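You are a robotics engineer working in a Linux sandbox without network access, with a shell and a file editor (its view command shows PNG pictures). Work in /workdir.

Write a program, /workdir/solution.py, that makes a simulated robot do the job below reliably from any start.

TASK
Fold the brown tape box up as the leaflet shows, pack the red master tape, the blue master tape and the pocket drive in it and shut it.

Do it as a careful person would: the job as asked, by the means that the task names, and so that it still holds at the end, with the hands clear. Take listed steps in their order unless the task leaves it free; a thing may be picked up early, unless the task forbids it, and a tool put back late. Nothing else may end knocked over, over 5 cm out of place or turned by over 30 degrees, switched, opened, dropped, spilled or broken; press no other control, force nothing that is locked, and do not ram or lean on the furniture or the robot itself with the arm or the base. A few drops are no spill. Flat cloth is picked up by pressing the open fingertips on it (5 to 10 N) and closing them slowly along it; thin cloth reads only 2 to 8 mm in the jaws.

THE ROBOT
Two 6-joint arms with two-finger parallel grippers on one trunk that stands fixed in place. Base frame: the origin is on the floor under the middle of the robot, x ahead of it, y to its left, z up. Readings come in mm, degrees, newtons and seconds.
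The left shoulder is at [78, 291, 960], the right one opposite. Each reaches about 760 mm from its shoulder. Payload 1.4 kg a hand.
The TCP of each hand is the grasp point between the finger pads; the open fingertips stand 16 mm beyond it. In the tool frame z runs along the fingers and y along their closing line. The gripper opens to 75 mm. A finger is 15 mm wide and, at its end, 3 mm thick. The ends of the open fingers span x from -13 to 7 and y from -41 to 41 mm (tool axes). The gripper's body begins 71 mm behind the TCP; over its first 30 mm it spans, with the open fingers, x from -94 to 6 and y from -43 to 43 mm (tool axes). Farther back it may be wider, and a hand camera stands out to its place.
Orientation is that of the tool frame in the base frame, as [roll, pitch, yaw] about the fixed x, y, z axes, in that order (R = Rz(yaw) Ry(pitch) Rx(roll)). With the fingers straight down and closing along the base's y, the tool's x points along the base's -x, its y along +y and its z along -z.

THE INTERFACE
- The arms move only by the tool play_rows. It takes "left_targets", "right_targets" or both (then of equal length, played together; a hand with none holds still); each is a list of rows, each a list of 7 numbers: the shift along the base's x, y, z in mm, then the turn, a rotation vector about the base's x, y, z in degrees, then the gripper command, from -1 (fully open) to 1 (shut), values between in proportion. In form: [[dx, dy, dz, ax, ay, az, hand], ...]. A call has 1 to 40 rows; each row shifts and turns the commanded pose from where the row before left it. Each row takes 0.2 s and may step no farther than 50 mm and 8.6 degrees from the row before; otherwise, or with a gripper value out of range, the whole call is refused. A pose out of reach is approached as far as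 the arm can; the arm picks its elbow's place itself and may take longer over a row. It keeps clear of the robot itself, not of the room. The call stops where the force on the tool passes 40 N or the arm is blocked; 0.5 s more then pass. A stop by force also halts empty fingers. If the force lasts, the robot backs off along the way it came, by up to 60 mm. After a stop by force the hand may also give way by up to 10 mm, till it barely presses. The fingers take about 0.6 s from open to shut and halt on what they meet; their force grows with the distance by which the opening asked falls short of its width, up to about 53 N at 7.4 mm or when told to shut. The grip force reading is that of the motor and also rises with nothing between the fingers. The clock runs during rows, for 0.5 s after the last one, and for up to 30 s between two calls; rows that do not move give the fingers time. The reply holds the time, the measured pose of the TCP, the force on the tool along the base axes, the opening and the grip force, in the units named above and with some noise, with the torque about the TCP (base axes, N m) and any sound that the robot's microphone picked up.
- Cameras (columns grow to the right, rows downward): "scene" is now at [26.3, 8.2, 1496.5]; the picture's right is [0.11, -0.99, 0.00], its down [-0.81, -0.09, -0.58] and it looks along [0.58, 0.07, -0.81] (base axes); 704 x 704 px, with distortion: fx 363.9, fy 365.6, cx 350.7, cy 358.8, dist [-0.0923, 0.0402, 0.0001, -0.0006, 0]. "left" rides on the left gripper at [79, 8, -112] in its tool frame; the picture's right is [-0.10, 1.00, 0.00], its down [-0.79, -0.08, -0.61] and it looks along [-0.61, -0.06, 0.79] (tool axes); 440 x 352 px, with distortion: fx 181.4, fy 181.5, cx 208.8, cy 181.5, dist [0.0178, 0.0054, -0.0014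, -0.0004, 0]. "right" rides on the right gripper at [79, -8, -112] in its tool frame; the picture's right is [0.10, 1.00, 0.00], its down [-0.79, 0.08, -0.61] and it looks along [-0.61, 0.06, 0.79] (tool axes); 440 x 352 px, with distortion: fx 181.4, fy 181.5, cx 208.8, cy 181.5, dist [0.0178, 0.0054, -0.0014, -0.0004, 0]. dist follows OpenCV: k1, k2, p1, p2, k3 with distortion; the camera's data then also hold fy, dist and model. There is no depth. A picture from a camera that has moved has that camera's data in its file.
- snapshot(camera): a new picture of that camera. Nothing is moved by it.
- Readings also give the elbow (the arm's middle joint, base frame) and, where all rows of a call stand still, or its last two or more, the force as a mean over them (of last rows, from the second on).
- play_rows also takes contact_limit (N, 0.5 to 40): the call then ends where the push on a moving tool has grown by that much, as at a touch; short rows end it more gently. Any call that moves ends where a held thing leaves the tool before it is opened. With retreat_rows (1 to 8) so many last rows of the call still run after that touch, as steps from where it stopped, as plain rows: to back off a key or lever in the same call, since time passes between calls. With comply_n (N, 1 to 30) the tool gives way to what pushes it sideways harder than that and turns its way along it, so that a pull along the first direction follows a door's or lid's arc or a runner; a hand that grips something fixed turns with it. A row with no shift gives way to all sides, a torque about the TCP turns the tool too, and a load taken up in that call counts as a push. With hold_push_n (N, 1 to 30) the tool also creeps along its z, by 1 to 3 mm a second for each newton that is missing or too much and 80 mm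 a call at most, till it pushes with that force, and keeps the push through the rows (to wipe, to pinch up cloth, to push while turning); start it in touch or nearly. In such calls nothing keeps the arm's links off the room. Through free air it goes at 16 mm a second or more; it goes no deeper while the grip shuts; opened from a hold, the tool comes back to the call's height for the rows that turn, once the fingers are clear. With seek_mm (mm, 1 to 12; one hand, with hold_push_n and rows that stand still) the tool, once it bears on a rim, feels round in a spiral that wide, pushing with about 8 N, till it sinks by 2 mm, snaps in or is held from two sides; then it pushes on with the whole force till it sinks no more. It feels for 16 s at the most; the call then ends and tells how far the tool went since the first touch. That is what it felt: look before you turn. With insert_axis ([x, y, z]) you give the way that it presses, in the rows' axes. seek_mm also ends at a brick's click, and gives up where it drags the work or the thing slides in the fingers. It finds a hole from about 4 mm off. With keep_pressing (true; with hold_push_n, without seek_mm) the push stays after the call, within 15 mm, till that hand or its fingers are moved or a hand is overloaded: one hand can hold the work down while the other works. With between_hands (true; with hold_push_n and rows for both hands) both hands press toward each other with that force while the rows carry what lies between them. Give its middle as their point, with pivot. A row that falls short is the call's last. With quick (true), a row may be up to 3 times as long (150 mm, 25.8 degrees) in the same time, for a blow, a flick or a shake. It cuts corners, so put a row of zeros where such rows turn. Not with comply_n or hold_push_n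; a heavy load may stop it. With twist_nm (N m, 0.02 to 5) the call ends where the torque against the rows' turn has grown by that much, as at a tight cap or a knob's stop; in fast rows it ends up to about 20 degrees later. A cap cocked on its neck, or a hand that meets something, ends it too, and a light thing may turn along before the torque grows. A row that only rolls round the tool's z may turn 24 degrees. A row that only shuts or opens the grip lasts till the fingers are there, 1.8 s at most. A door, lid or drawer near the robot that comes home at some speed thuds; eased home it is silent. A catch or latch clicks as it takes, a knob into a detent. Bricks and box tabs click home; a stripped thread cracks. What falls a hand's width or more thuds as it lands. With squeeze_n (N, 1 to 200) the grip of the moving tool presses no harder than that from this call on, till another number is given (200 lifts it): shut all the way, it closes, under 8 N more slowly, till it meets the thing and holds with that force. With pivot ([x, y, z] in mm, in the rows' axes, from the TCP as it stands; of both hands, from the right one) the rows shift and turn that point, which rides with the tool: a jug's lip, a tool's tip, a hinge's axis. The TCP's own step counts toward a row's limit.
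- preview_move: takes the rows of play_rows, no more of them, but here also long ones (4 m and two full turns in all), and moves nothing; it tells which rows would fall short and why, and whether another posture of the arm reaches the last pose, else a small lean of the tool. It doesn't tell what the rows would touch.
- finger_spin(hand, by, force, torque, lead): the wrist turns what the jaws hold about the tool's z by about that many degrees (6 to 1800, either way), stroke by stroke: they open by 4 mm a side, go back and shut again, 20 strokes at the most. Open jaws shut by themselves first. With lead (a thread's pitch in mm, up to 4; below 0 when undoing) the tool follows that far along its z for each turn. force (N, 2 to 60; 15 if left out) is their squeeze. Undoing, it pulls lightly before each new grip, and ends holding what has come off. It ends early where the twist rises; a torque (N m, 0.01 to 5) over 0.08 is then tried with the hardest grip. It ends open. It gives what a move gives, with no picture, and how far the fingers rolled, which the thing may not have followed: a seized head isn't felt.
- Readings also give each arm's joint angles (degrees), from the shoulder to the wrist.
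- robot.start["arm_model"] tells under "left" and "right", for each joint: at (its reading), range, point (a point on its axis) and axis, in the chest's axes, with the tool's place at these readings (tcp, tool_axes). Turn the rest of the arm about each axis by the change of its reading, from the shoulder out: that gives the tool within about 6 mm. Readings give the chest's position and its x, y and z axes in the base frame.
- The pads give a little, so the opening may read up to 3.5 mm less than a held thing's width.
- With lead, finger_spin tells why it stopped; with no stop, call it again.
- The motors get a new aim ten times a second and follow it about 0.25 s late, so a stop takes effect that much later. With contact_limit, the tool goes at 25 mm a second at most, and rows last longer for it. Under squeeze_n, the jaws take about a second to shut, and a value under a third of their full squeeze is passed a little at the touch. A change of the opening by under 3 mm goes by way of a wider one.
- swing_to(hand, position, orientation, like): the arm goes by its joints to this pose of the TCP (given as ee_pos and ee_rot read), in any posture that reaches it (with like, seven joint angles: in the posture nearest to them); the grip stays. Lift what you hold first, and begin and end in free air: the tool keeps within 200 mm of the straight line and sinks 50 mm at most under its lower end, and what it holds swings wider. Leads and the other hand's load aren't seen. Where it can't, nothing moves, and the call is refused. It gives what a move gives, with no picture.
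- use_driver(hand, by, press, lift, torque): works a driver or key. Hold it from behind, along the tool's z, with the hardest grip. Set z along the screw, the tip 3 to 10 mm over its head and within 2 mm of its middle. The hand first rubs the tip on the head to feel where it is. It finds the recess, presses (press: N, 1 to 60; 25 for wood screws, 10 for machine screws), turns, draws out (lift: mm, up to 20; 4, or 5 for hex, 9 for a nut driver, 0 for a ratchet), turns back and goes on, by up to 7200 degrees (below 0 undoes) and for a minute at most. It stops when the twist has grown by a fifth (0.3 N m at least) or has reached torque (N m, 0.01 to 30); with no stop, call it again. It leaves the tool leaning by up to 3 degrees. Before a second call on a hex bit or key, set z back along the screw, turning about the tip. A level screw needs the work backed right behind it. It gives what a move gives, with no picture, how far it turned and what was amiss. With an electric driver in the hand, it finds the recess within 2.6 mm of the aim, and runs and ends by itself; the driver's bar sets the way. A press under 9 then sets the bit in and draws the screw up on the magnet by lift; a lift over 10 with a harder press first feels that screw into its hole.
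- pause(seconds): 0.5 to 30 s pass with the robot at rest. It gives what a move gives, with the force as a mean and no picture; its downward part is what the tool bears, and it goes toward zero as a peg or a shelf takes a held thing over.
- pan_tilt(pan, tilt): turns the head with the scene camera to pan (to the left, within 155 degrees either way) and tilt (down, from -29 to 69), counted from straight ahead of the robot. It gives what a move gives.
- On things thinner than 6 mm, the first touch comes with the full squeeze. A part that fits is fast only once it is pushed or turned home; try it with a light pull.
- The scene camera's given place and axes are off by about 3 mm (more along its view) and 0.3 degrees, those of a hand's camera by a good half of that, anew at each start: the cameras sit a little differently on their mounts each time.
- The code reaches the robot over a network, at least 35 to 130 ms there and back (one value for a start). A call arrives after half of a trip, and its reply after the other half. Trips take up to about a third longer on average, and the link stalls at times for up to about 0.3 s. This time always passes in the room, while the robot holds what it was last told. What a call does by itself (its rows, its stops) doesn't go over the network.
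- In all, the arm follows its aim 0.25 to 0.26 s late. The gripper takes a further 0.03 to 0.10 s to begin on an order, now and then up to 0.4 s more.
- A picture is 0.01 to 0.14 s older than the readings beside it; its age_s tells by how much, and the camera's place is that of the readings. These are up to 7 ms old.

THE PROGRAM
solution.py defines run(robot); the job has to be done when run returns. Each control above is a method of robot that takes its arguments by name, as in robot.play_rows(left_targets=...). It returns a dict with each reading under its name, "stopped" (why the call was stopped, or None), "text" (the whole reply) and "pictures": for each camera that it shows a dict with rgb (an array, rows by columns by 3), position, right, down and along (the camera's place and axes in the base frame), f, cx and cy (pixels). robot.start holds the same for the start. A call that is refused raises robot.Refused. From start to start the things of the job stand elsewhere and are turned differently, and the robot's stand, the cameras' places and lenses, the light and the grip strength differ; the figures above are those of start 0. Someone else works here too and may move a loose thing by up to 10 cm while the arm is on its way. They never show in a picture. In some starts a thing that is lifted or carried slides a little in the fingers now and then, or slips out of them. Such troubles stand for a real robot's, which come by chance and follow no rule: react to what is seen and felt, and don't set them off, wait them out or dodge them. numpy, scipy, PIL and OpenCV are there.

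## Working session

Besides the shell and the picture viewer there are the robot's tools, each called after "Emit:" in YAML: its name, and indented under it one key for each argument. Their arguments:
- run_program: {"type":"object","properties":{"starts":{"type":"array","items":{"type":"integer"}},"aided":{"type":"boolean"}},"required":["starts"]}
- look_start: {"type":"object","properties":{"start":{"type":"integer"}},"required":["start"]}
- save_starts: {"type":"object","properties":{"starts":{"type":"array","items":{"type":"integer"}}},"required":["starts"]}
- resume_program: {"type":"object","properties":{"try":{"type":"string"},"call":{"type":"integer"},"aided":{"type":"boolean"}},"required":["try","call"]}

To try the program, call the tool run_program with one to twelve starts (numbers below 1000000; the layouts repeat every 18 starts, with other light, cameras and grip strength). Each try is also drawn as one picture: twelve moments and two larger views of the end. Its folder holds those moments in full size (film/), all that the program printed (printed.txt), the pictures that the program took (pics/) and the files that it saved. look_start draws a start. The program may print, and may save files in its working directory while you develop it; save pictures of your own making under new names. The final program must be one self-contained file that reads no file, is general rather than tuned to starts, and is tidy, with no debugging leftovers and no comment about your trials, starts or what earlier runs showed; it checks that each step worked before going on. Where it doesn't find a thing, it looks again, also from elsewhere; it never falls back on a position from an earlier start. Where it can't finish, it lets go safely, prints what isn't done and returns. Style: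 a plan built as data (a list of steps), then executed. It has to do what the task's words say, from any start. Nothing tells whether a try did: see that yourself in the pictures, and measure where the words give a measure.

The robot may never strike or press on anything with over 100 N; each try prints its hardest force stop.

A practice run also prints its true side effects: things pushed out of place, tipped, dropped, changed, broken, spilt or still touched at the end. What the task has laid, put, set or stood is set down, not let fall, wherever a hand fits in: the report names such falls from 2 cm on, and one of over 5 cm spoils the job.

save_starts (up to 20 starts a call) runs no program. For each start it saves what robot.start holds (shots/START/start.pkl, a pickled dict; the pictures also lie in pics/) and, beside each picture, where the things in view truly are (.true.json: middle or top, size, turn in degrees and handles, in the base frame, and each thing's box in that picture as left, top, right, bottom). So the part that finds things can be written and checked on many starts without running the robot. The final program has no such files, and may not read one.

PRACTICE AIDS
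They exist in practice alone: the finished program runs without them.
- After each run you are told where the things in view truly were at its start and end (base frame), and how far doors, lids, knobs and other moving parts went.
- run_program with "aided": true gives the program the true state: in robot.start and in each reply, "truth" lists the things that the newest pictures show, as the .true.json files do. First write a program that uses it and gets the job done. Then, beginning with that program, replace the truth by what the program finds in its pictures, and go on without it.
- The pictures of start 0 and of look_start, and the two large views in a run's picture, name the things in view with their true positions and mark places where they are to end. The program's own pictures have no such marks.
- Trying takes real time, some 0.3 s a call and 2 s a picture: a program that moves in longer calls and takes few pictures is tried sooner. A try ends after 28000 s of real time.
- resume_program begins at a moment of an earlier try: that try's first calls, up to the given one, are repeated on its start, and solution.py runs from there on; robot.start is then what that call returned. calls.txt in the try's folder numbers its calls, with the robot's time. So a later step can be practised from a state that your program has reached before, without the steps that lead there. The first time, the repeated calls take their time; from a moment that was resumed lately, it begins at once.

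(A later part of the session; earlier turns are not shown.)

```bash
cd /workdir; cat src/p4_eyes.py
```

```text
# ---------------------------------------------------------------- seeing

def gripper_parts(opening, laden):
    """Corners, in the tool frame, of convex pieces that cover a gripper and what it holds."""
    parts = [[(x, y, z) for x in (-94, 8) for y in (-49, 49) for z in (-69, -108)],
             [(x, y, z) for x in (-78, -10) for y in (-34, 34) for z in (-100, -160)]]
    if laden:
        parts.append([(x, y, z) for x in (-58, 58) for y in (-32, 32) for z in (4, 25)])
    for s in (1, -1):
        levels = ((-6, 3, 4, 17), (-27, 4, 10, -10), (-78, 7, 26, -75))
        parts.append([(x, s * (opening / 2 + y), z) for low, high, thick, z in levels for x in (low, high) for y in (-1, thick)])
    return [np.array(part, float) for part in parts]


CUBE = np.array([(x, y, z) for x in (-1, 1) for y in (-1, 1) for z in (-1, 1)], float)


class View:
    """A picture, with the arms' readings at its time."""

    def __init__(self, camera, picture, rig):
        self.camera, self.picture = camera, picture
        self.rgb = picture["rgb"].astype(np.float32)
        self.joints = {hand: rig.joints(hand) for hand in HANDS}
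        self.openings = {hand: rig.width(hand) for hand in HANDS}
        self.laden = {hand: rig.laden(hand) for hand in HANDS}
        u, _, vt = np.linalg.svd(np.stack([picture[name] for name in ("right", "down", "along")], 1))
        self.given = Frame(picture["position"], u @ vt)
        self.brown = cv2.GaussianBlur(self.rgb[..., 0] - 0.55 * self.rgb[..., 2], (0, 0), 0.7)
        self.green = cv2.GaussianBlur(0.6 * self.rgb[..., 1], (0, 0), 0.7)
        self.light = cv2.GaussianBlur(self.rgb[..., 0], (0, 0), 2.0) + 25

    def pixels(self, points):
        """Where points, given in the camera's frame, show."""
        p = self.picture
        depth = np.maximum(points[..., 2], 8.0)
        x, y = points[..., 0] / depth, points[..., 1] / depth
        k1, k2, p1, p2, _ = p["dist"]
        r = np.minimum(x * x + y * y, 2.5)
        scale = 1 + k1 * r + k2 * r * r
        return np.stack([p["f"] * (x * scale + 2 * p1 * x * y + p2 * (r + 2 * x * x)) + p["cx"],
                         p["fy"] * (y * scale + p1 * (r + 2 * y * y) + 2 * p2 * x * y) + p["cy"]], -1)

    def blank_mask(self):
        return np.zeros(self.rgb.shape[:2], np.uint8)

    def paint(self, mask, points):
        """Fills the convex hull of points, given in the camera's frame."""
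        points = points[points[:, 2] > 8]
        if len(points) > 2:
            hull = cv2.convexHull(np.round(np.clip(self.pixels(points), -4000, 4000) * 4).astype(np.int32))
            cv2.fillConvexPoly(mask, hull, 1, shift=2)


def sample(image, pixels, order=1, outside=0.0):
    return map_coordinates(image, [pixels[..., 1], pixels[..., 0]], order=order, cval=outside)


class Outline:
    """Points on the box's edges in a view, for a camera pose in the box's frame and the creases' angles.

    Edges show where card ends, and where a standing panel borders on a level one, which is lit better.
    Their normals point away from the brighter side.
    """

    def __init__(self, view, camera, angles, hidden):
        self.view, self.hidden, frames, found = view, hidden, placed_panels(angles), []
        facing = [np.sign(frame.local(camera.origin)[2]) for frame in frames.values()]
        lit = np.array([side * frame.axes[2, 2] for side, frame in zip(facing, frames.values())] + [0.0])
        for index, (name, frame) in enumerate(frames.items()):
            points, directions, on_crease = RIMS[name]
            across = np.cross(directions, points - frame.local(camera.origin)) * -facing[index]
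            across /= np.linalg.norm(across, axis=1)[:, None]
            outward = np.sign(across[:, 2])
            outer_face = np.where(outward * frame.axes[2, 2] < -0.7, -outward, outward)
            for inner, face in [(0, outer_face), (1, np.full(len(points), facing[index]))][:1 + int(lit[index] < 0.5)]:
                shift = np.outer(face, Z) + np.cross(Z, directions) * (on_crease & (face > 0))[:, None]
                found.append(np.column_stack([np.tile((index, inner), (len(points), 1)), points + shift * CARD / 2, directions, across]))
        found = np.vstack(found)
        self.panel, self.inner, self.points, self.directions = found[:, 0].astype(int), found[:, 1] > 0, found[:, 2:5], found[:, 5:8]
        places, across = self.in_box(angles, self.points), self.in_box(angles, found[:, 8:], 0)
        self.at, depth = view.pixels(camera.local(places)), camera.local(places)[:, 2]
        along, beside = (view.pixels(camera.local(places + step)) - self.at for step in (self.in_box(angles, self.directions, 0), across))
        scale = np.linalg.norm(along, axis=1) + 1e-9
        self.normals = along[:, ::-1] * vec(1, -1) / scale[:, None]
        pixels_per_mm = (beside * self.normals).sum(1) + 1e-9
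        self.normals *= (np.sign(pixels_per_mm) * (1 - 2 * self.inner))[:, None]
        self.weights = np.minimum(1.0, 1.5 * scale)
        keep = (depth > 40) & (scale > 0.1)
        for reach in (-3.0, 3.0):
            keep &= sample(hidden, self.at + reach * self.normals, 0, 1) == 0
        for reach in (3.0, 5.0, -2.0):
            met = first_met(frames, camera.origin, (places + across * (reach / np.abs(pixels_per_mm))[:, None])[keep])
            if reach > 0:
                keep[keep] = np.where(self.inner[keep], lit[met] > 0.9, met == len(frames))
            else:
                keep[keep] = ~self.inner[keep] | (met == self.panel[keep])
        for name in ("panel", "inner", "points", "directions", "at", "normals", "weights"):
            setattr(self, name, getattr(self, name)[keep])
        # Points of several panels that fall on one edge count once.
        apart = self.at - self.at[:, None]
        across, along = (np.abs((apart * way[:, None]).sum(2)) for way in (self.normals, self.normals[:, ::-1] * vec(1, -1)))
        self.weights /= ((across < 1.5) & (along < 3 * scale[keep, None])).sum(1)

    def in_box(self, angles, vectors, are_points=1):
        frames = list(placed_panels(angles).values())
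        axes, origins = np.array([f.axes for f in frames]), np.array([f.origin for f in frames])
        return np.einsum("nij,nj->ni", axes[self.panel], vectors) + are_points * origins[self.panel]

    def pixels(self, camera, angles):
        return self.view.pixels(camera.local(self.in_box(angles, self.points)))

    def profiles(self, reach):
        """How sharp an edge there is, from 0 to 1, at each half pixel along each point's normal."""
        offsets = np.arange(-reach - 1, reach + 1.1, 0.5)
        pixels = self.at[:, None] + self.normals[:, None] * offsets[:, None]
        level = np.where(self.inner[:, None], sample(self.view.green, pixels), sample(self.view.brown, pixels))
        clear = sample(self.hidden, pixels, 0, 1) == 0
        drop = (level[:, :-4] - level[:, 4:]) * clear[:, :-4] * clear[:, 4:]
        return offsets[2:-2], drop, np.tanh(np.maximum(drop, 0) / (0.16 * sample(self.view.light, pixels[:, 2:-2], outside=25)))

    def edges(self, reach):
        """For each point, how far along its normal the nearest edge lies, and how much that counts."""
        offsets, drop, sharp = self.profiles(reach + 1)
        peak = np.clip((np.maximum(drop, 0) * np.exp(-0.5 * (offsets / reach) ** 2)).argmax(1), 1, len(offsets) - 2)
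        before, best, after = (drop[np.arange(len(peak)), peak + k] for k in (-1, 0, 1))
        between = np.clip(0.5 * (before - after) / np.minimum(before - 2 * best + after, -1e-6), -1, 1)
        return offsets[peak] + 0.5 * between, self.weights * sharp[np.arange(len(peak)), peak] ** 2

    def crosswise(self, angles):
        """For each point, how much its edge runs across the box rather than along it."""
        return np.clip(2 - 2 * self.in_box(angles, self.directions, 0)[:, 1] ** 2, 0, 1)

    def support(self, reach=1.5):
        """For each point, how well the picture shows an edge there."""
        return self.profiles(reach)[2].max(1) if len(self.at) else np.zeros(0)


ITEMS = {"pocket drive": (96.0, 50.0), "red tape": (80.0, 58.0), "blue tape": (80.0, 58.0)}
THICK = 16.0
MAT_DEPTH = 320.0

POSE, ANGLES = slice(0, 3), slice(3, 17)
ARM = {"left": slice(17, 29), "right": slice(29, 41)}
MOUNT = {"left": slice(41, 47), "right": slice(47, 53), "scene": slice(53, 59)}
STATES, UNKNOWNS = 59, 21
ARM_SPREAD = vec(1.0, 1.0, 1.2, 2.5, 2.0, 2.0, 0.08, 0.15, 0.4, 14, 10, 8)


class Eyes:
    """A Kalman filter over the box's pose, its creases, and the errors of the arms and cameras."""

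    def __init__(self, rig):
        self.rig, self.state, spread = rig, np.zeros(STATES), np.full(STATES, 0.02)
        for hand in HANDS:
            self.state[ARM[hand]][6:9] = 0.03, 0.25, 0.5
            spread[ARM[hand]] = ARM_SPREAD
            spread[MOUNT[hand]] = 1.3, 1.3, 1.8, 0.17, 0.17, 0.17
            rig.errors[hand] = self.state[ARM[hand]]
        spread[MOUNT["scene"]] = 2.5, 2.5, 3.5, 0.25, 0.25, 0.25
        self.covariance = np.diag(spread ** 2)
        self.pinned, self.random = set(), np.random.default_rng(0)

    @property
    def pose(self):
        return self.state[POSE].copy()

    @property
    def box(self):
        return on_table(self.pose)

    def angle(self, crease):
        return self.state[ANGLES][CREASES.index(crease)]

    def expect(self, index, value, spread):
        self.state[index] = value
        self.covariance[index, :] = self.covariance[:, index] = 0
        self.covariance[index, index] = spread ** 2

    def folded(self, crease, angle, spread=3.0):
        self.expect(ANGLES.start + CREASES.index(crease), angle, spread)

    def pin(self, crease, angle):
        """The crease is locked at an angle for good."""
        self.folded(crease, angle, 0.3)
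        self.pinned.add(crease)

    def moved(self, pose=None, spread=4.0):
        """The box was touched, or put at a pose."""
        if pose is not None:
            self.state[POSE] = pose
        self.covariance[POSE, POSE] += np.diag(vec(spread, spread, spread / 3) ** 2)

    def doubt(self, amount, camera):
        """Lets the box's pose and its folded creases drift by some share of their range, and a camera's arm a little."""
        self.moved(spread=12 * amount)
        loose = [abs(self.angle(crease)) > 2 and crease not in self.pinned for crease in CREASES]
        self.covariance[ANGLES, ANGLES] += np.diag(vec(*loose) * (7 * amount) ** 2)
        if camera in HANDS:
            self.covariance[ARM[camera], ARM[camera]] += np.diag((0.04 * ARM_SPREAD) ** 2)

    def take(self, camera):
        self.rig.wait(0.5)
        return View(camera, self.rig.robot.snapshot(camera=camera)["pictures"][camera], self.rig)

    def camera(self, view, state=None):
        """Where a view's camera truly is."""
        state = self.state if state is None else state
        frame = view.given
        if view.camera in HANDS:
            q = view.joints[view.camera]
            read, true = Frame(*forward(view.camera, q)[:2]), Frame(*true_pose(view.camera, q, state[ARM[view.camera]]))
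            mount = frame.seen_from(read)
            frame = Frame(true.at(*mount.origin), true.axes @ mount.axes)
        return frame.nudged(state[MOUNT[view.camera]])

    def hidden(self, view):
        """The part of a view that the robot itself covers."""
        mask, camera = view.blank_mask(), self.camera(view)
        if view.camera == "scene":
            view.paint(mask, camera.local(np.array([(x, y, 960) for x in (-40, 130) for y in np.linspace(-360, 360, 7)])))
        for hand in HANDS:
            errors = self.state[ARM[hand]]
            tcp, axes, joints, _ = forward(hand, bent(hand, view.joints[hand], errors))
            tool = Frame(tcp + errors[9:12], axes).seen_from(camera)
            parts = gripper_parts(view.openings[hand], view.laden[hand])
            if hand != view.camera:
                parts.append(np.vstack([vec(85, 0, -118) + 28 * CUBE, vec(-10, 0, -135) + 14 * CUBE]))
                for a, b, radius in zip(joints[1:4], joints[2:5], (48, 42, 42)):
                    ends = camera.local(np.array([a, b]) + errors[9:12])
                    view.paint(mask, np.vstack([end + radius * CUBE for end in np.linspace(*ends, 4)]))
            for part in parts:
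                view.paint(mask, tool.world(part))
        return cv2.dilate(mask, np.ones((5, 5), np.uint8))

    def outline(self, view, angles=None):
        return Outline(view, self.camera(view).seen_from(self.box), self.state[ANGLES] if angles is None else angles,
                       self.hidden(view))

    def trust_head(self):
        """Takes the head's camera as the reference from now on."""
        for index in range(MOUNT["scene"].start, MOUNT["scene"].stop):
            self.expect(index, self.state[index], 0.01)

    def fit(self, view, guesses=({},), poses=()):
        """Fits the box's silhouette to a view, for each guess at the angles of creases; says whether the box was found.

        It is sought near its last pose and near the given ones.
        """
        hidden, trials, before = self.hidden(view), [], (self.state.copy(), self.covariance.copy())
        for pose in [(), *poses]:
            for guess in guesses:
                for index, (value, spread) in enumerate(zip(pose, (8.0, 8.0, 3.0))):
                    self.expect(index, value, spread)
                for crease, angle in guess.items():
                    self.folded(crease, angle, 4.0 if crease == "front wall" else 8.5)
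                trials.append(self.trial(view, hidden))
                self.state[:], self.covariance = before[0], before[1].copy()
        _, state, covariance = max(trials, key=lambda trial: trial[0])
        if state is None:
            return False
        self.state[:], self.covariance = state, covariance
        return True

    def trial(self, view, hidden):
        """The score of the best silhouette near the expected one, and the filter's state and covariance with it."""
        failure = -np.inf, None, None
        seen = lambda state: self.camera(view, state).seen_from(on_table(state[POSE]))
        camera, angles = seen(self.state), self.state[ANGLES].copy()
        # The unknowns: a nudge of the camera, changes of the angles, and how far blur shifts all edges.
        link = np.zeros((UNKNOWNS, STATES))
        for i, step in enumerate(0.01 * np.eye(STATES)):
            other = seen(self.state + step).seen_from(camera)
            link[:6, i] = np.r_[other.origin, turn_of(other.axes)] / 0.01
        link[6:-1, ANGLES] = np.eye(len(CREASES))
        jitter = vec(0.6, 0.6, 0.6, 0.25, 0.25, 0.25) * (0.25 if view.camera == "scene" else 1.0)
        prior = link @ self.covariance @ link.T + np.diag(np.r_[jitter, np.zeros(len(CREASES)), 0.4] ** 2)
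        firmness, change = np.linalg.inv(prior), np.zeros(UNKNOWNS)
        for reach in (None, 6.0, 4.0, 2.5, 2.0):
            outline = Outline(view, camera.nudged(change), angles + change[6:-1], hidden)
            if len(outline.at) < 25:
                return failure
            shift = lambda c: ((outline.pixels(camera.nudged(c), angles + c[6:-1]) - outline.at) * outline.normals).sum(1) + c[-1]
            slopes = np.stack([(shift(change + 0.05 * e) - change[-1]) / 0.05 for e in np.eye(UNKNOWNS)], 1)
            if reach is None:
                change = self.search(outline, slopes, prior)
                continue
            edge, trust = outline.edges(reach)
            step = np.zeros(UNKNOWNS)
            for _ in range(6):
                weights = 0.6 * trust / (1 + ((edge - change[-1] - slopes @ step) / (0.35 * reach)) ** 2) ** 2
                information = slopes.T @ (slopes * weights[:, None]) + firmness
                step = np.linalg.solve(information, slopes.T @ (weights * (edge - change[-1])) - firmness @ change)
            change = change + step
        outline = Outline(view, camera.nudged(change), angles + change[6:-1], hidden)
        support, surprise = outline.support(), change @ firmness @ change
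        crosswise = outline.crosswise(angles + change[6:-1])
        shares = [(share @ support + 2) / (share.sum() + 2) for share in outline.weights * np.array([crosswise, 1 - crosswise])]
        self.last = shares, surprise, len(support)  # DEV
        if min(shares) < 0.45 or np.mean(shares) < 0.55 or surprise > 80:
            return failure
        gain = self.covariance @ link.T @ firmness
        return (outline.weights @ (support - 0.45) - 0.2 * surprise, self.state + gain @ change,
                self.covariance - gain @ (prior - np.linalg.inv(information)) @ gain.T)

    def search(self, outline, slopes, prior):
        """The change, among those that the prior allows, that lays the most points on edges."""
        reach = float(np.clip(np.ceil(3 * np.sqrt(np.einsum("ij,jk,ik->i", slopes, prior, slopes)).max()), 4, 45))
        offsets, _, sharp = outline.profiles(reach)
        root, middle, spread = np.linalg.cholesky(prior), np.zeros(UNKNOWNS), 1.3 * np.eye(UNKNOWNS)
        for blur in np.geomspace(reach / 6, 0.8, 7):
            soft = cv2.GaussianBlur(cv2.dilate(sharp, np.ones((1, 2 * int(blur) + 1))), (0, 1), 2 * blur) * outline.weights[:, None]
            trials = middle + self.random.normal(size=(1200, UNKNOWNS)) @ spread.T
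            index = np.clip(np.round((trials @ (slopes @ root).T - offsets[0]) * 2), 0, len(offsets) - 1).astype(int)
            scores = soft[np.arange(len(soft)), index].sum(1) - 0.3 * (trials ** 2).sum(1)
            best = trials[np.argsort(-scores)[:60]]
            middle, spread = best.mean(0), np.linalg.cholesky(1.3 * np.cov(best.T) + 1e-4 * np.eye(UNKNOWNS))
        return root @ middle

    def overhead(self, view, image, frame, count, pitch, height):
        """An image of a view, redrawn as from above at a height, count cells to each side of a frame's origin."""
        line = pitch * np.arange(-count, count + 1, dtype=np.float32)
        plane = frame.seen_from(self.camera(view))
        origin, axes = plane.at(0, 0, height).astype(np.float32), plane.axes.astype(np.float32)
        pixels = view.pixels(origin + line[:, None, None] * axes[:, 0] + line[:, None] * axes[:, 1]).astype(np.float32)
        return cv2.remap(image, pixels, None, cv2.INTER_LINEAR)

    def match(self, view, names, centre, reach, pitch, yaws):
        """For each named item, the scores and the poses of its best matches near a centre.

        Colour counts only in the head's view, since labels glare in the hands' views; there the word on the drive helps.
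        """
        clipped = 4 * np.maximum(view.rgb - 235, 0) * (view.camera == "scene")
        image = np.dstack([np.log(view.rgb + clipped + 20), 1 - self.hidden(view)]).astype(np.float32)
        cells, margin = int(reach / pitch), int(64 / pitch)
        line, best = pitch * np.arange(-cells - margin, cells + margin + 1), {name: [] for name in names}
        size = lambda length: 2 * int(length / pitch / 2) + 1
        step = max(1, int(round((2.5 if view.camera == "scene" else 1.5) / pitch)))

        def at(plane, x, y):
            i, j = (margin + int(round(d / pitch)) for d in (x, y))
            return plane[i:i + 2 * cells + 1, j:j + 2 * cells + 1]
        for yaw in yaws:
            frame = on_table((*centre, yaw))
            eye = frame.local(self.camera(view).origin)
            foot, top = (self.overhead(view, image, frame, cells + margin, pitch, height) for height in (0, THICK))
            edges = {}
            for axis in (0, 1):
                sharp = []
                for plane in (foot, top):
                    smooth = cv2.blur(plane, (size(20), 1) if axis == 0 else (1, size(20)))
                    ahead, behind = np.roll(smooth, step, axis), np.roll(smooth, -step, axis)
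                    change = cv2.transform(cv2.absdiff(ahead, behind), np.array([[1, 1, 1, 0]], np.float32))
                    sharp.append(np.where(ahead[..., 3] + behind[..., 3] > 1.9, change / (change + 0.25), 0.3))
                for sign in (1, -1):
                    faces_eye = np.expand_dims(sign * (eye[axis] - line) > 0, 1 - axis)
                    edges[axis, sign] = np.where(faces_eye, *sharp)
            patch = cv2.blur(top, (size(12), size(50)))
            label, body = at(patch, 0, 14), at(patch, 0, -14)
            lighter = (label[..., :3].sum(-1) > body[..., :3].sum(-1))[..., None]
            label, body = np.where(lighter, label, body), np.where(lighter, body, label)
            tint, yellow = body[..., 0] - body[..., 1] - label[..., 0] + label[..., 1], body[..., 1] - body[..., 2]
            strip = cv2.blur(top[..., 1], (size(4), size(32)))
            lettering = np.minimum(at(strip, 0, 10), at(strip, 0, -10)) - at(strip, 0, 0)
            glare = at(cv2.blur((top[..., 1] > np.log(250)).astype(np.float32), (size(40), size(80))), 0, 0) > 0.15
            lettering = np.maximum(lettering, np.where(glare, 0.03, -0.01))
            colours = {"pocket drive": np.minimum(0.03 + 2 * lettering, label[..., 2] - np.log(72)),
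                       "red tape": np.minimum(tint, body[..., 0] - body[..., 1] - 0.2 - np.maximum(yellow - 0.1, 0)),
                       "blue tape": np.minimum(0.1 - tint, body[..., 2] - body[..., 0] - 0.2)}
            strokes = np.abs(np.roll(top[..., 1], 1, 0) - np.roll(top[..., 1], -1, 0)) * (top[..., 3] > 0.95)
            strokes = strokes / (strokes + 0.1 * pitch)
            word, beside, beyond = (cv2.blur(strokes, (size(across), size(along))) for across, along in ((12, 50), (6, 50), (12, 8)))
            word = at(word, 0, 0) - (at(beside, 0, 12) + at(beside, 0, -12) + at(beyond, 38, 0) + at(beyond, -38, 0)) / 4
            x, y = (line[margin:-margin] + (frame.origin @ frame.axes)[axis] for axis in (0, 1))
            unlikely = np.maximum(0.8 - np.minimum(label[..., 3], body[..., 3]), 0) + np.maximum(np.hypot(x[:, None], y) - 780, 0) / 300
            for name in names:
                sides = []
                for (axis, sign), edge in edges.items():
                    out, along = ITEMS[name][axis] / 2, ITEMS[name][1 - axis] / 2 - 12
                    spots = np.linspace(-along, along, 2 + 2 * axis)
                    sides.append(sum(at(edge, *(sign * out, spot)[::1 - 2 * axis]) - 0.5 * at(edge, *(sign * (out + 10), spot)[::1 - 2 * axis])
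                                     for spot in spots) / len(spots))
                score = (sum(sides) / 4 + np.minimum.reduce(sides)) / 2 - unlikely
                if view.camera == "scene":
                    score += 2 * np.minimum(colours[name] - 0.15, 0)
                elif name == "pocket drive":
                    score += 0.7 * np.maximum(word - 0.1, 0)
                for _ in range(3):
                    cell = np.array(np.unravel_index(score.argmax(), score.shape))
                    best[name].append((float(score.max()), vec(*frame.at(*(pitch * (cell - cells)))[:2], yaw)))
                    score = cv2.circle(score, (int(cell[1]), int(cell[0])), int(40 / pitch), -9.0, -1)
        return {name: sorted(found, key=lambda match: -match[0]) for name, found in best.items()}

    def refine(self, view, name, pose, reach=16.0):
        """The score and the pose of an item's best match near a pose; one that is turned much the same way is preferred."""
        matches = self.match(view, [name], pose[:2], reach, 1.5, np.arange(0, 180, 3.0))[name]
        _, best = max(matches, key=lambda match: match[0] + 0.1 * (abs(wrap(match[1][2] - pose[2], 180)) < 15))
        return self.match(view, [name], best[:2], 5.0, 1.0, best[2] + np.arange(-3, 3.1, 1.0))[name][0]

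    def items(self, view, names, known, misled):
        """The scores and poses of the named items in a view of the desk, given where they were and where they proved not to be."""
        matches, found = self.match(view, names, vec(500, -170), 380, 2.5, np.arange(0, 180, 6.0)), {}
        near = lambda pose, places, reach: any(np.linalg.norm(pose[:2] - place[:2]) < reach for place in places)
        packed = [pose for name, pose in known.items() if name not in names and name != self.rig.carrying]
        for name in sorted(names, key=lambda name: "tape" not in name):
            def merit(match):
                score, pose = match
                return (score + 0.1 * near(pose, [known[name]] if name in known else [], 20) - 0.2 * near(pose, misled[name], 20)
                        - near(pose, packed + [other for _, other in found.values()], 46))
            found[name] = self.refine(view, name, max(matches[name], key=merit)[1])
        return found

    def locate(self, view, guesses):
        """Searches the whole desk for the box, as it is now folded."""
        middle, cells, pitch, margin = vec(440, 130), 75, 4.0, 110
        image = self.overhead(view, np.dstack([view.brown, view.light, 1 - self.hidden(view)]), on_table((*middle, 0)),
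                              cells + margin, pitch, CARD)
        brown, clear = cv2.GaussianBlur(image[..., 0], (0, 0), 1.0), cv2.erode(image[..., 2], np.ones((5, 5)))
        slope = np.stack(np.gradient(brown), -1) * (clear / (0.05 * image[..., 1] + 1e-3))[..., None]
        ways = [np.tanh(-slope @ vec(cosd(a), sind(a))).astype(np.float32) for a in range(0, 360, 15)]
        camera, matches = self.camera(view), []
        rows = columns = 2 * cells + 1
        for yaw in np.arange(-60, 61, 2.0):
            box = on_table((*middle, yaw))
            outline = Outline(view, camera.seen_from(box), self.state[ANGLES], view.blank_mask())
            rays = box.world(outline.in_box(self.state[ANGLES], outline.points)[~outline.inner]) - camera.origin
            spots = camera.origin + rays * (TABLE + CARD - camera.origin[2]) / rays[:, 2:]
            planes = np.cross(camera.axes[:, :2] @ (outline.normals[~outline.inner, ::-1] * vec(-1, 1)).T, rays.T, axis=0).T
            score = np.zeros((rows, columns), np.float32)
            for (i, j), plane in zip(np.round((spots - box.origin)[:, :2] / pitch).astype(int) + margin, planes):
                score += ways[int(round(atan2d(plane[1], plane[0]) / 15)) % 24][i:i + rows, j:j + columns]
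            cell = np.array(np.unravel_index(score.argmax(), score.shape))
            matches.append((score.max() / len(spots), vec(*(middle + pitch * (cell - cells)), yaw)))
        matches.sort(key=lambda match: -match[0])
        poses = [self.pose]
        for score, pose in matches:
            if score > 0.85 * matches[0][0] and all(np.any(np.abs(pose - other) > (12, 12, 5)) for other in poses):
                poses.append(pose)
        return self.fit(view, guesses, poses[1:4])

    def desk_edge(self, view):
        """The x of the desk's near edge, from the two long edges of the mat that lies along it."""
        middle, cells, pitch = 440.0, 160, 2.5
        image = self.overhead(view, np.dstack([np.log(view.rgb[..., 2] + 20), 1 - self.hidden(view)]),
                              on_table((middle, -150, 0)), cells, pitch, 0)
        rise = (np.tanh(2 * (image[4:, :, 0] - image[:-4, :, 0])) * (image[4:, :, 1] * image[:-4, :, 1] > 0.9)).sum(1)
        depth = int(MAT_DEPTH / pitch)
        both = rise[depth:] + 0.5 * cv2.dilate(rise, np.ones((7, 1))).ravel()[:-depth]
        return middle + pitch * (both.argmax() + 2 - cells)
```

```bash
cd /workdir; cat dev/full.py; cat dev/replay.py; cat dev/calls.py; cat dev/tidy.py; ls runs | tail -14
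```

```text
import pickle,glob,sys,types
for f in sorted(glob.glob('/workdir/src/p[0-9]*.py')): exec(compile(open(f).read(),f,'exec'))
np.set_printoptions(suppress=True,precision=1,linewidth=220)
def views(r,s): return sum([pickle.load(open(f,'rb')) for f in sorted(glob.glob('/workdir/runs/%03d_start%d/views*.pkl'%(r,s)))],[])
def mkjob(state=None,edge=250):
    st=pickle.load(open('/workdir/shots/0/start.pkl','rb'));j=Job(types.SimpleNamespace(start=st));j.desk_edge=edge
    if state is not None: j.eyes.state[:]=state
    return j
def say(*a): pass
class FakeRig(Rig):
    def __init__(s): s.errors={};s.carrying=None
    def laden(s,h): return False
def mkview(d):
    rig=FakeRig();rig.reading={**{h+'_joint angles':np.insert(d['joints'][h],2,0) for h in HANDS},**{h+'_grip_width':d['openings'][h] for h in HANDS}}
    v=View(d['cam'],d['pic'],rig);v.laden=d['laden'];return v
def truepose(d): c,y=d['truth'][''];return vec(*c[:2],y)
def flatish(d): return d['truth'][''][0][2]<754
def trueangles(d): return np.array([d['truth'].get(n,0) for n in CREASES],float)
def reference(V,rounds=2):
    E=Eyes(FakeRig());vs=[(d,mkview(d)) for d in V if 'found' in d and flatish(d)];P0=E.covariance.copy()
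    for r in range(rounds):
        E.covariance=P0*(1 if r==0 else .3);ok=0
        for d,v in vs:
            if r==0 and not ok: E.state[17:]=vs[4][0]['state'][17:]
            for i,(a,s) in enumerate(zip(truepose(d),(.6,.6,.35))): E.expect(i,a,s)
            for n,a in zip(CREASES,trueangles(d)): E.folded(n,a,.7)
            ok+=E.fit(v)
    return E,ok,len(vs)
def relerr(d,ref,hand,state=None):
    state=d['state'] if state is None else state;q=d['joints'][hand]
    f=lambda s,p:(lambda t,R:on_table(p).local(t+R@TIP))(*true_pose(hand,q,s[ARM[hand]]))
    return f(state,state[:3])-f(ref,truepose(d))
def sheet(ims,n=4,f='/workdir/pics/a.png'):
    ims=list(ims)+[ims[0]*0]*(-len(ims)%n);cv2.imwrite(f,np.vstack([np.hstack(ims[i:i+n]) for i in range(0,len(ims),n)])[:,:,::-1])
def show(v,k=1.4,g=.7): return cv2.resize(((v.rgb/255.)**g*255).astype('uint8'),None,fx=k,fy=k,interpolation=cv2.INTER_CUBIC)
def crop(v,im,k): 
    if v.camera!='scene': return im[::-1,::-1].copy()
    h,w=round(352*k),round(440*k);return im[int(230*k):int(230*k)+h,int(60*k):int(60*k)+w].copy()
def draw(E,v,k=1.2,angles=None):
    im=show(v,k);o=E.outline(v,angles)
    for u,s,i in zip(o.at,o.support(),o.inner): cv2.circle(im,tuple(((u+.5)*k-.5).round().astype(int)),1,((0,255,0),(0,120,255))[int(i)] if s>.5 else (255,0,0),-1)
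    return crop(v,im,k)
def attruth(d,ref):
    E=Eyes(FakeRig());E.state[:]=ref;E.state[:3]=truepose(d);E.state[ANGLES]=trueangles(d);return E
def getref(r,s):
    import os;f='/workdir/runs/%03d_start%d/ref.pkl'%(r,s)
    if not os.path.exists(f): pickle.dump(reference([d for d in views(r,s) if 'found' in d][:70])[0].state,open(f,'wb'))
    return pickle.load(open(f,'rb'))
import sys;sys.path.insert(0,'/workdir/dev')
from full import *
def refit(d,guesses=None):
    E=Eyes(FakeRig());E.state[:]=d['prior'][0];E.covariance=d['prior'][1].astype(float);E.covariance=(E.covariance+E.covariance.T)/2+1e-6*np.eye(STATES);v=mkview(d)
    ok=E.fit(v,guesses or d['guesses']);return E,v,ok
import sys;sys.path.insert(0,'/workdir/dev')
from full import *
def calls(r,s,want):
    L=pickle.load(open('/workdir/runs/%03d_start%d/log.pkl'%(r,s),'rb'));jq=lambda o,h:np.array(o[h+'_joint angles'])[[0,1,3,4,5,6]]
    V=[d for d in views(r,s) if 'found' in d]
    P={h:list(forward(h,jq(L[0][2],h))[:2]) for h in HANDS}
    for n,(name,k,o) in enumerate(L):
        if name=='play_rows':
            import re
            m=re.search(r'row (\d+)',str(o.get('stopped')));upto=int(m[1]) if m else 99
            for h in HANDS:
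                rows=k.get(h+'_targets') or []
                for row in rows[:upto]: P[h]=[P[h][0]+row[:3],turn(row[3:6])@P[h][1]]
                if rows and (n in want or (not want and o.get('stopped'))):
                    d=[d for d in V if d['n']<=n][-1];q=jq(o,h);t,Rr=true_pose(h,q,d['state'][ARM[h]]);b=on_table(d['state'][:3]);qo=inverse(h,*P[h])[0]
                    print(s,'#%d'%n,h[0],'%d/%d'%(min(upto,len(rows)),len(rows)),str(o.get('stopped'))[30:52],'tip',b.local(t+Rr@TIP).round().astype(int),'q',q.round().astype(int),'ord-q',(qo-q).round().astype(int),'lag',(P[h][0]-forward(h,q)[0]).round().astype(int),'F',np.round(o[h+'_contact_force']).astype(int),'w%.0f'%o[h+'_grip_width'])
            if o.get('stopped'):
                for h in HANDS: P[h]=list(forward(h,jq(o,h))[:2])
        if name=='swing_to':
            h=k['hand'];P[h]=[np.array(k['position']),Rotation.from_euler('xyz',k['orientation'],degrees=True).as_matrix()]
if __name__=='__main__':
    for a in sys.argv[2:]:
        s,*w=a.split(':');calls(int(sys.argv[1]),int(s),[n for x in w for p in [list(map(int,x.split('-')))] for n in range(p[0],p[-1]+1)])
import glob,re,subprocess,ast
src=''.join(open(f).read() for f in sorted(glob.glob('/workdir/src/p[0-9]*.py')))
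out=''.join(l for l in src.splitlines(True) if not l.rstrip().endswith('# DEV'))
ast.parse(out);open('/workdir/solution.py','w').write(out)
for w in ('say(','tell(','check(','check_item','keep(','REC','JOB','DEV','AIMS','GO_ON'): assert w not in out,w
print(len(out.splitlines()),'lines; longest',max(map(len,out.splitlines())))
058_start35
058_start90
059_start106
059_start108
059_start109
059_start111
059_start114
059_start115
059_start116
059_start118
059_start121
059_start122
059_start123
059_start125
```

```bash
cd /workdir/runs; head -20 059_start109/log.txt | cut -c1-200; echo; sed -n '/roll and lock/,$p' 059_start114/log.txt | cut -c1-220 | head -40
```

```text
#0 ===== find the box t=0 box(331,238,0)-1/0 
#3 desk 207.5
#13 look r FAILED   0.96 0.75 s1 n101 d[ 4.6 -1.3  0.6] 
#13 look r FAILED   0.96 0.75 s1 n101 d[ 4.6 -1.3  0.6] 
#13 TROUBLE the box is not to be seen by the right camera 
#21 desk 207.5
#31 look r FAILED   0.97 0.75 s0 n100 d[ 5.6 -2.   0.2] 
#31 look r FAILED   0.97 0.75 s0 n100 d[ 5.6 -2.   0.2] 
#31 TROUBLE the box is not to be seen by the right camera 
#39 desk 207.5
#49 look r FAILED   0.97 0.75 s0 n100 d[ 5.6 -2.6  0.1] 
#49 look r FAILED   0.97 0.75 s0 n100 d[ 5.6 -2.6  0.1] 
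#49 TROUBLE the box is not to be seen by the right camera 
#57 desk 210.0
#67 look r FAILED   0.97 0.76 s0 n102 d[ 5.8 -3.1  0. ] 
#67 look r FAILED   0.97 0.76 s0 n102 d[ 5.8 -3.1  0. ] 
#67 TROUBLE the box is not to be seen by the right camera 
#75 desk 210.0
#85 look r FAILED   0.97 0.75 s0 n103 d[ 5.9 -3.4 -0. ] 
#85 look r FAILED   0.97 0.75 s0 n103 d[ 5.9 -3.4 -0. ] 

#273 ===== roll and lock the front wall t=560 
#280 lifted l want [-64 -96  58] is [-64 -97  55] F [-1 -1 -1] w2 box(407,118,21)3/9 nFE=89 
#281 under r want [ -10 -188   12] is [ -11 -190    7] F [ 1 -1  0] w0 box(397,125,22)7/10 nFE=86 
#285 look l FAILED   0.43 0.67 s4 n204 d[ 7.4 -3.3 -3.6] 
#285 look l FAILED   0.42 0.66 s2 n205 d[ 7.4 -3.3 -3.6] 
#285 TROUBLE the box is not to be seen by the left camera box(398,130,4)7/2 BW=2
#299   moved box(410,126,1)0/0 BW=-0
#306 lifted l want [-64 -95  58] is [-65 -96  56] F [-3  2  0] w2 box(407,122,21)0/9 nFE=89 FW=0 
#307 under r want [ -10 -188   12] is [  -7 -190   10] F [ 2 -1 -1] w0 box(397,131,21)4/10 nFE=85 
#311 look l FAILED   0.42 0.65 s5 n208 d[ 7.3 -4.  -5.1] 
#311 look l FAILED   0.43 0.64 s3 n209 d[ 7.3 -4.  -5.1] 
#311 TROUBLE the box is not to be seen by the left camera box(399,134,5)5/2 FW=3 BW=2
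#325   moved box(408,125,1)0/0 BW=-0
#332 lifted l want [-64 -96  58] is [-62 -94  55] F [-2  2  0] w2 box(406,121,19)0/8 nFE=90 FW=0 
#333 under r want [ -10 -188   12] is [  -8 -190    9] F [-1  0  1] w0 box(397,129,20)4/9 nFE=86 
#337 look l FAILED   0.43 0.65 s4 n204 d[ 7.8 -4.7 -3.5] 
#337 look l FAILED   0.44 0.65 s2 n204 d[ 7.8 -4.7 -3.5] 
#337 TROUBLE the box is not to be seen by the left camera box(397,133,4)4/2 FW=3 BW=2
#351   moved box(410,126,1)0/0 BW=-0
#358 lifted l want [-64 -96  58] is [-62 -94  57] F [-1  1  0] w2 box(406,122,21)0/9 nFE=90 FW=0 
#359 under r want [ -10 -188   12] is [  -9 -192   10] F [ 0 -1  1] w0 box(398,129,21)3/9 nFE=86 
#363 look l FAILED   0.41 0.68 s4 n208 d[ 7.4 -2.2 -3.9] 
#363 look l FAILED   0.39 0.67 s2 n206 d[ 7.4 -2.2 -3.9] 
#363 TROUBLE the box is not to be seen by the left camera box(399,132,5)4/2 FW=3 BW=2
#377   moved box(411,126,1)0/0 BW=-0
#384 lifted l want [-64 -96  58] is [-63 -94  56] F [ 2 -1  0] w2 box(409,123,20)0/8 nFE=89 FW=0 
#385 under r want [ -10 -188   12] is [  -8 -190   10] F [-2 -1  1] w0 box(399,132,20)4/9 nFE=85 
#389 look l FAILED   0.41 0.66 s5 n209 d[ 8.5 -4.4 -4.2] 
#389 look l FAILED   0.43 0.65 s3 n211 d[ 8.5 -4.4 -4.2] 
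#389 TROUBLE the box is not to be seen by the left camera box(399,134,5)4/2 FW=3 BW=2
#403   moved box(410,124,1)0/0 BW=-0
#410 lifted l want [-64 -96  58] is [-63 -94  57] F [-2  1  0] w2 box(408,120,19)0/9 nFE=90 FW=0 
#411 under r want [ -10 -188   12] is [  -9 -191   10] F [ 0  0 -2] w0 box(398,129,20)4/9 nFE=85 
#415 look l FAILED   0.43 0.66 s4 n207 d[ 7.6 -4.5 -4. ] 
#415 look l FAILED   0.44 0.66 s2 n207 d[ 7.6 -4.5 -4. ] 
#415 TROUBLE the box is not to be seen by the left camera box(399,132,5)4/2 FW=3 BW=1
#418 END box(399,152,1)4/0 FW=0
#418 wall 630 sim 852.8
```

```bash
cd /workdir/runs; sed -n '/roll and lock/,$p' 059_start106/log.txt | cut -c1-210 | head -90
```

```text
#237 ===== roll and lock the front wall t=484 
#245   moved box(396,129,1)6/0 
#252 lifted l want [-64 -96  58] is [-62 -97  56] F [-2  3 -1] w2 box(395,124,21)7/9 nFE=89 
#253 under r want [ -10 -188   12] is [ -10 -190    9] F [-1 -1 -1] w0 box(388,129,21)9/10 nFE=87 
#259 square l want [-35  45   1] is [-39  50   1] F [-2  1 26] w55 box(388,133,0)9/0 nS=92 FW=7 WT=3 IW=3 
#261 f[0. 0.] r want [ -10 -100   79] is [-10 -91  89] F [-3 -3  3] w62 nFE=90 FW=90 WT=9 IW=7 fFE=90 
#262 f[ 0. -3.] r want [ -10 -100   79] is [-10 -93  82] F [-1 -2  4] w62  
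#263 f[ 0. -4.] r want [ -10 -100   79] is [ -9 -95  79] F [ 1 -3  2] w62  
#264   hinge error 5
#264 d95 r27 m170 o0 r want [ -10 -104   79] is [ -9 -97  79] F [-2 -5  3] w62  
#265 d108 r27 m170 o-0 r want [-10 -91  78] is [-10 -91  79] F [ 0 -7  2] w62 nFE=101 WT=17 IW=11 fFE=98 
#266 d119 r25 m170 o-0 r want [-10 -85  77] is [-10 -87  76] F [-1 -6  4] w62 nFE=105 WT=28 fFE=100 
#267 d134 r24 m170 o0 r want [-10 -81  74] is [ -9 -82  73] F [-1 -7  4] w61 WT=44 
#268 d147 r23 m170 o1 r want [-10 -76  70] is [ -9 -78  68] F [-3 -6  4] w59 WT=57 
#269 d159 r24 m170 o1 r want [-10 -73  65] is [ -9 -75  65] F [-1 -5  5] w58 WT=67 
#270 d163 r24 m170 o1 r want [-10 -71  61] is [ -8 -74  63] F [-1 -3  6] w56 nFE=102 WT=69 IW=13 
#271 d164 r24 m170 o2 r want [-10 -68  59] is [ -9 -73  63] F [-1 -5  7] w56  
#272 d167 r24 m205 o2 r want [-10 -68  58] is [ -9 -73  62] F [-2 -6  9] w55 WT=71 IW=15 
#273 d179 r26 m240 o3 r want [-10 -66  57] is [ -9 -70  57] F [-2 -4  8] w54 nFE=99 WT=80 fS=88 
#274 d204 r46 m240 o5 r want [-10 -61  51] is [-10 -52  37] F [-1 -1  4] w53 nFE=94 WT=98 IW=18 fS=91 fFE=94 
#275   (the held thing left the tool;)
#276   (the held thing left the tool;)
#277   (the held thing left the tool;)
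#278   (the held thing left the tool;)
#282 TROUBLE a move was stopped: stopped in row 2 (right hand): the held thing left the tool; the commanded pose is now the measured one box(388,149,0)10/0 nS=84 nFE=87 FW=52 WT=56 IW=12 fS=85 fFE=86
#296   moved box(397,131,1)6/0 
#301 square l want [-35  45   1] is [-40  48   2] F [-2  0 26] w53 box(397,130,0)6/0 nS=92 nFE=89 
#307 f[0. 0.] r want [-10 -73  64] is [-12 -70  60] F [-4 -1  4] w62 FW=80 WT=81 IW=18 fS=87 fFE=97 
#308   hinge error 12
#308 d178 r17 m170 o0 r want [-10 -82  64] is [-13 -77  57] F [1 1 3] w62 WT=85 fS=89 
#309 d196 r38 m170 o6 r want [-10 -68  53] is [-11 -56  46] F [-4 -3  5] w53 FW=85 IW=26 fS=92 fFE=99 
#310 f[0. 0.] r want [-10 -99  38] is [ -12 -119   20] F [-5 -6  4] w49 box(397,131,0)6/0 FW=67 WT=25 IW=78 fS=86 fFE=86 
#311 f[0. 2.] r want [-10 -99  38] is [ -11 -119   21] F [-3 -6  3] w49 WT=20 IW=84 
#312 f[0. 5.] r want [-10 -99  38] is [ -11 -119   21] F [ 1 -4  0] w49  
#313 f[0. 7.] r want [-10 -99  24] is [ -10 -110   22] F [-2 -5  2] w48 FW=72 WT=14 IW=85 
#314 f[0. 7.] r want [-10 -99  14] is [ -19 -111   14] F [ 4 -2  0] w48 FW=76 WT=11 
#315 f[0. 7.] r want [-10 -99  10] is [  -8 -101   22] F [ 2 -4  1] w48 FW=74 WT=13 
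#316 f[0. 6.] r want [-10 -99  10] is [ -3 -99  26] F [ 4 -1  1] w48  
#317 f[0. 3.] r want [-10 -99  10] is [  -8 -102   21] F [-3 -6  4] w48  
#318 shut r want [-10 -99  10] is [ -8 -97  21] F [ 0 -1  4] w48  
#320   (the force on the tool passed)
#323 TROUBLE a move was stopped: stopped in row 10 (left hand): the force on the tool passed its limit at 42 N (the readings are from after the stop); the commande box(404,149,39)11/11 nS=84 nFE=87 FW=49 WT=22 
#328 look s FAILED overview  0.13 0.26 s1 n437 d[101.9 244.6  12.2] 
#328 look s FAILED overview  0.35 0.25 s12 n429 d[101.9 244.6  12.2] 
#328 look s FAILED overview  0.36 0.25 s12 n429 d[101.9 244.6  12.2] 
#331 look s FAILED overview  0.30 0.28 s3 n433 d[101.9 244.6  12.2] 
#334 look s FAILED overview  0.32 0.25 s14 n419 d[101.9 244.6  12.2] 
#334 TROUBLE the box is not to be seen by the scene camera box(299,-107,-723)-6/14 
#339 look s FAILED overview  0.32 0.25 s11 n419 d[100.9 244.6  12.2] 
#339 look s FAILED overview  0.32 0.25 s11 n419 d[100.9 244.6  12.2] 
#339 look s FAILED overview  0.32 0.25 s11 n420 d[100.9 244.6  12.2] 
#342 look s FAILED overview  0.35 0.25 s12 n429 d[100.9 244.6  12.2] 
#345 look s FAILED overview  0.33 0.30 s8 n392 d[100.9 244.6  12.2] 
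#345 TROUBLE the box is not to be seen by the scene camera box(300,-107,-723)-6/14 
#350 look s FAILED overview  0.31 0.31 s6 n399 d[100.9 244.6  11.2] 
#350 look s FAILED overview  0.31 0.31 s5 n399 d[100.9 244.6  11.2] 
#350 look s FAILED overview  0.25 0.40 s10 n399 d[100.9 244.6  11.2] 
#353 look s FAILED overview  0.33 0.25 s14 n419 d[100.9 244.6  11.2] 
#356 look s FAILED overview  0.36 0.25 s12 n430 d[100.9 244.6  11.2] 
#356 TROUBLE the box is not to be seen by the scene camera box(300,-107,-723)-5/14 
#361 look s FAILED overview  0.28 0.30 s5 n412 d[100.9 244.6  11.2] 
#361 look s FAILED overview  0.25 0.40 s10 n428 d[100.9 244.6  11.2] 
#361 look s FAILED overview  0.25 0.40 s8 n428 d[100.9 244.6  11.2] 
#364 look s FAILED overview  0.30 0.36 s11 n399 d[100.9 244.6  11.2] 
#367 look s FAILED overview  0.32 0.24 s11 n423 d[100.9 244.6  11.2] 
#367 TROUBLE the box is not to be seen by the scene camera 
#369 END box(301,-107,-723)-5/14 
#369 wall 624 sim 802.9
```

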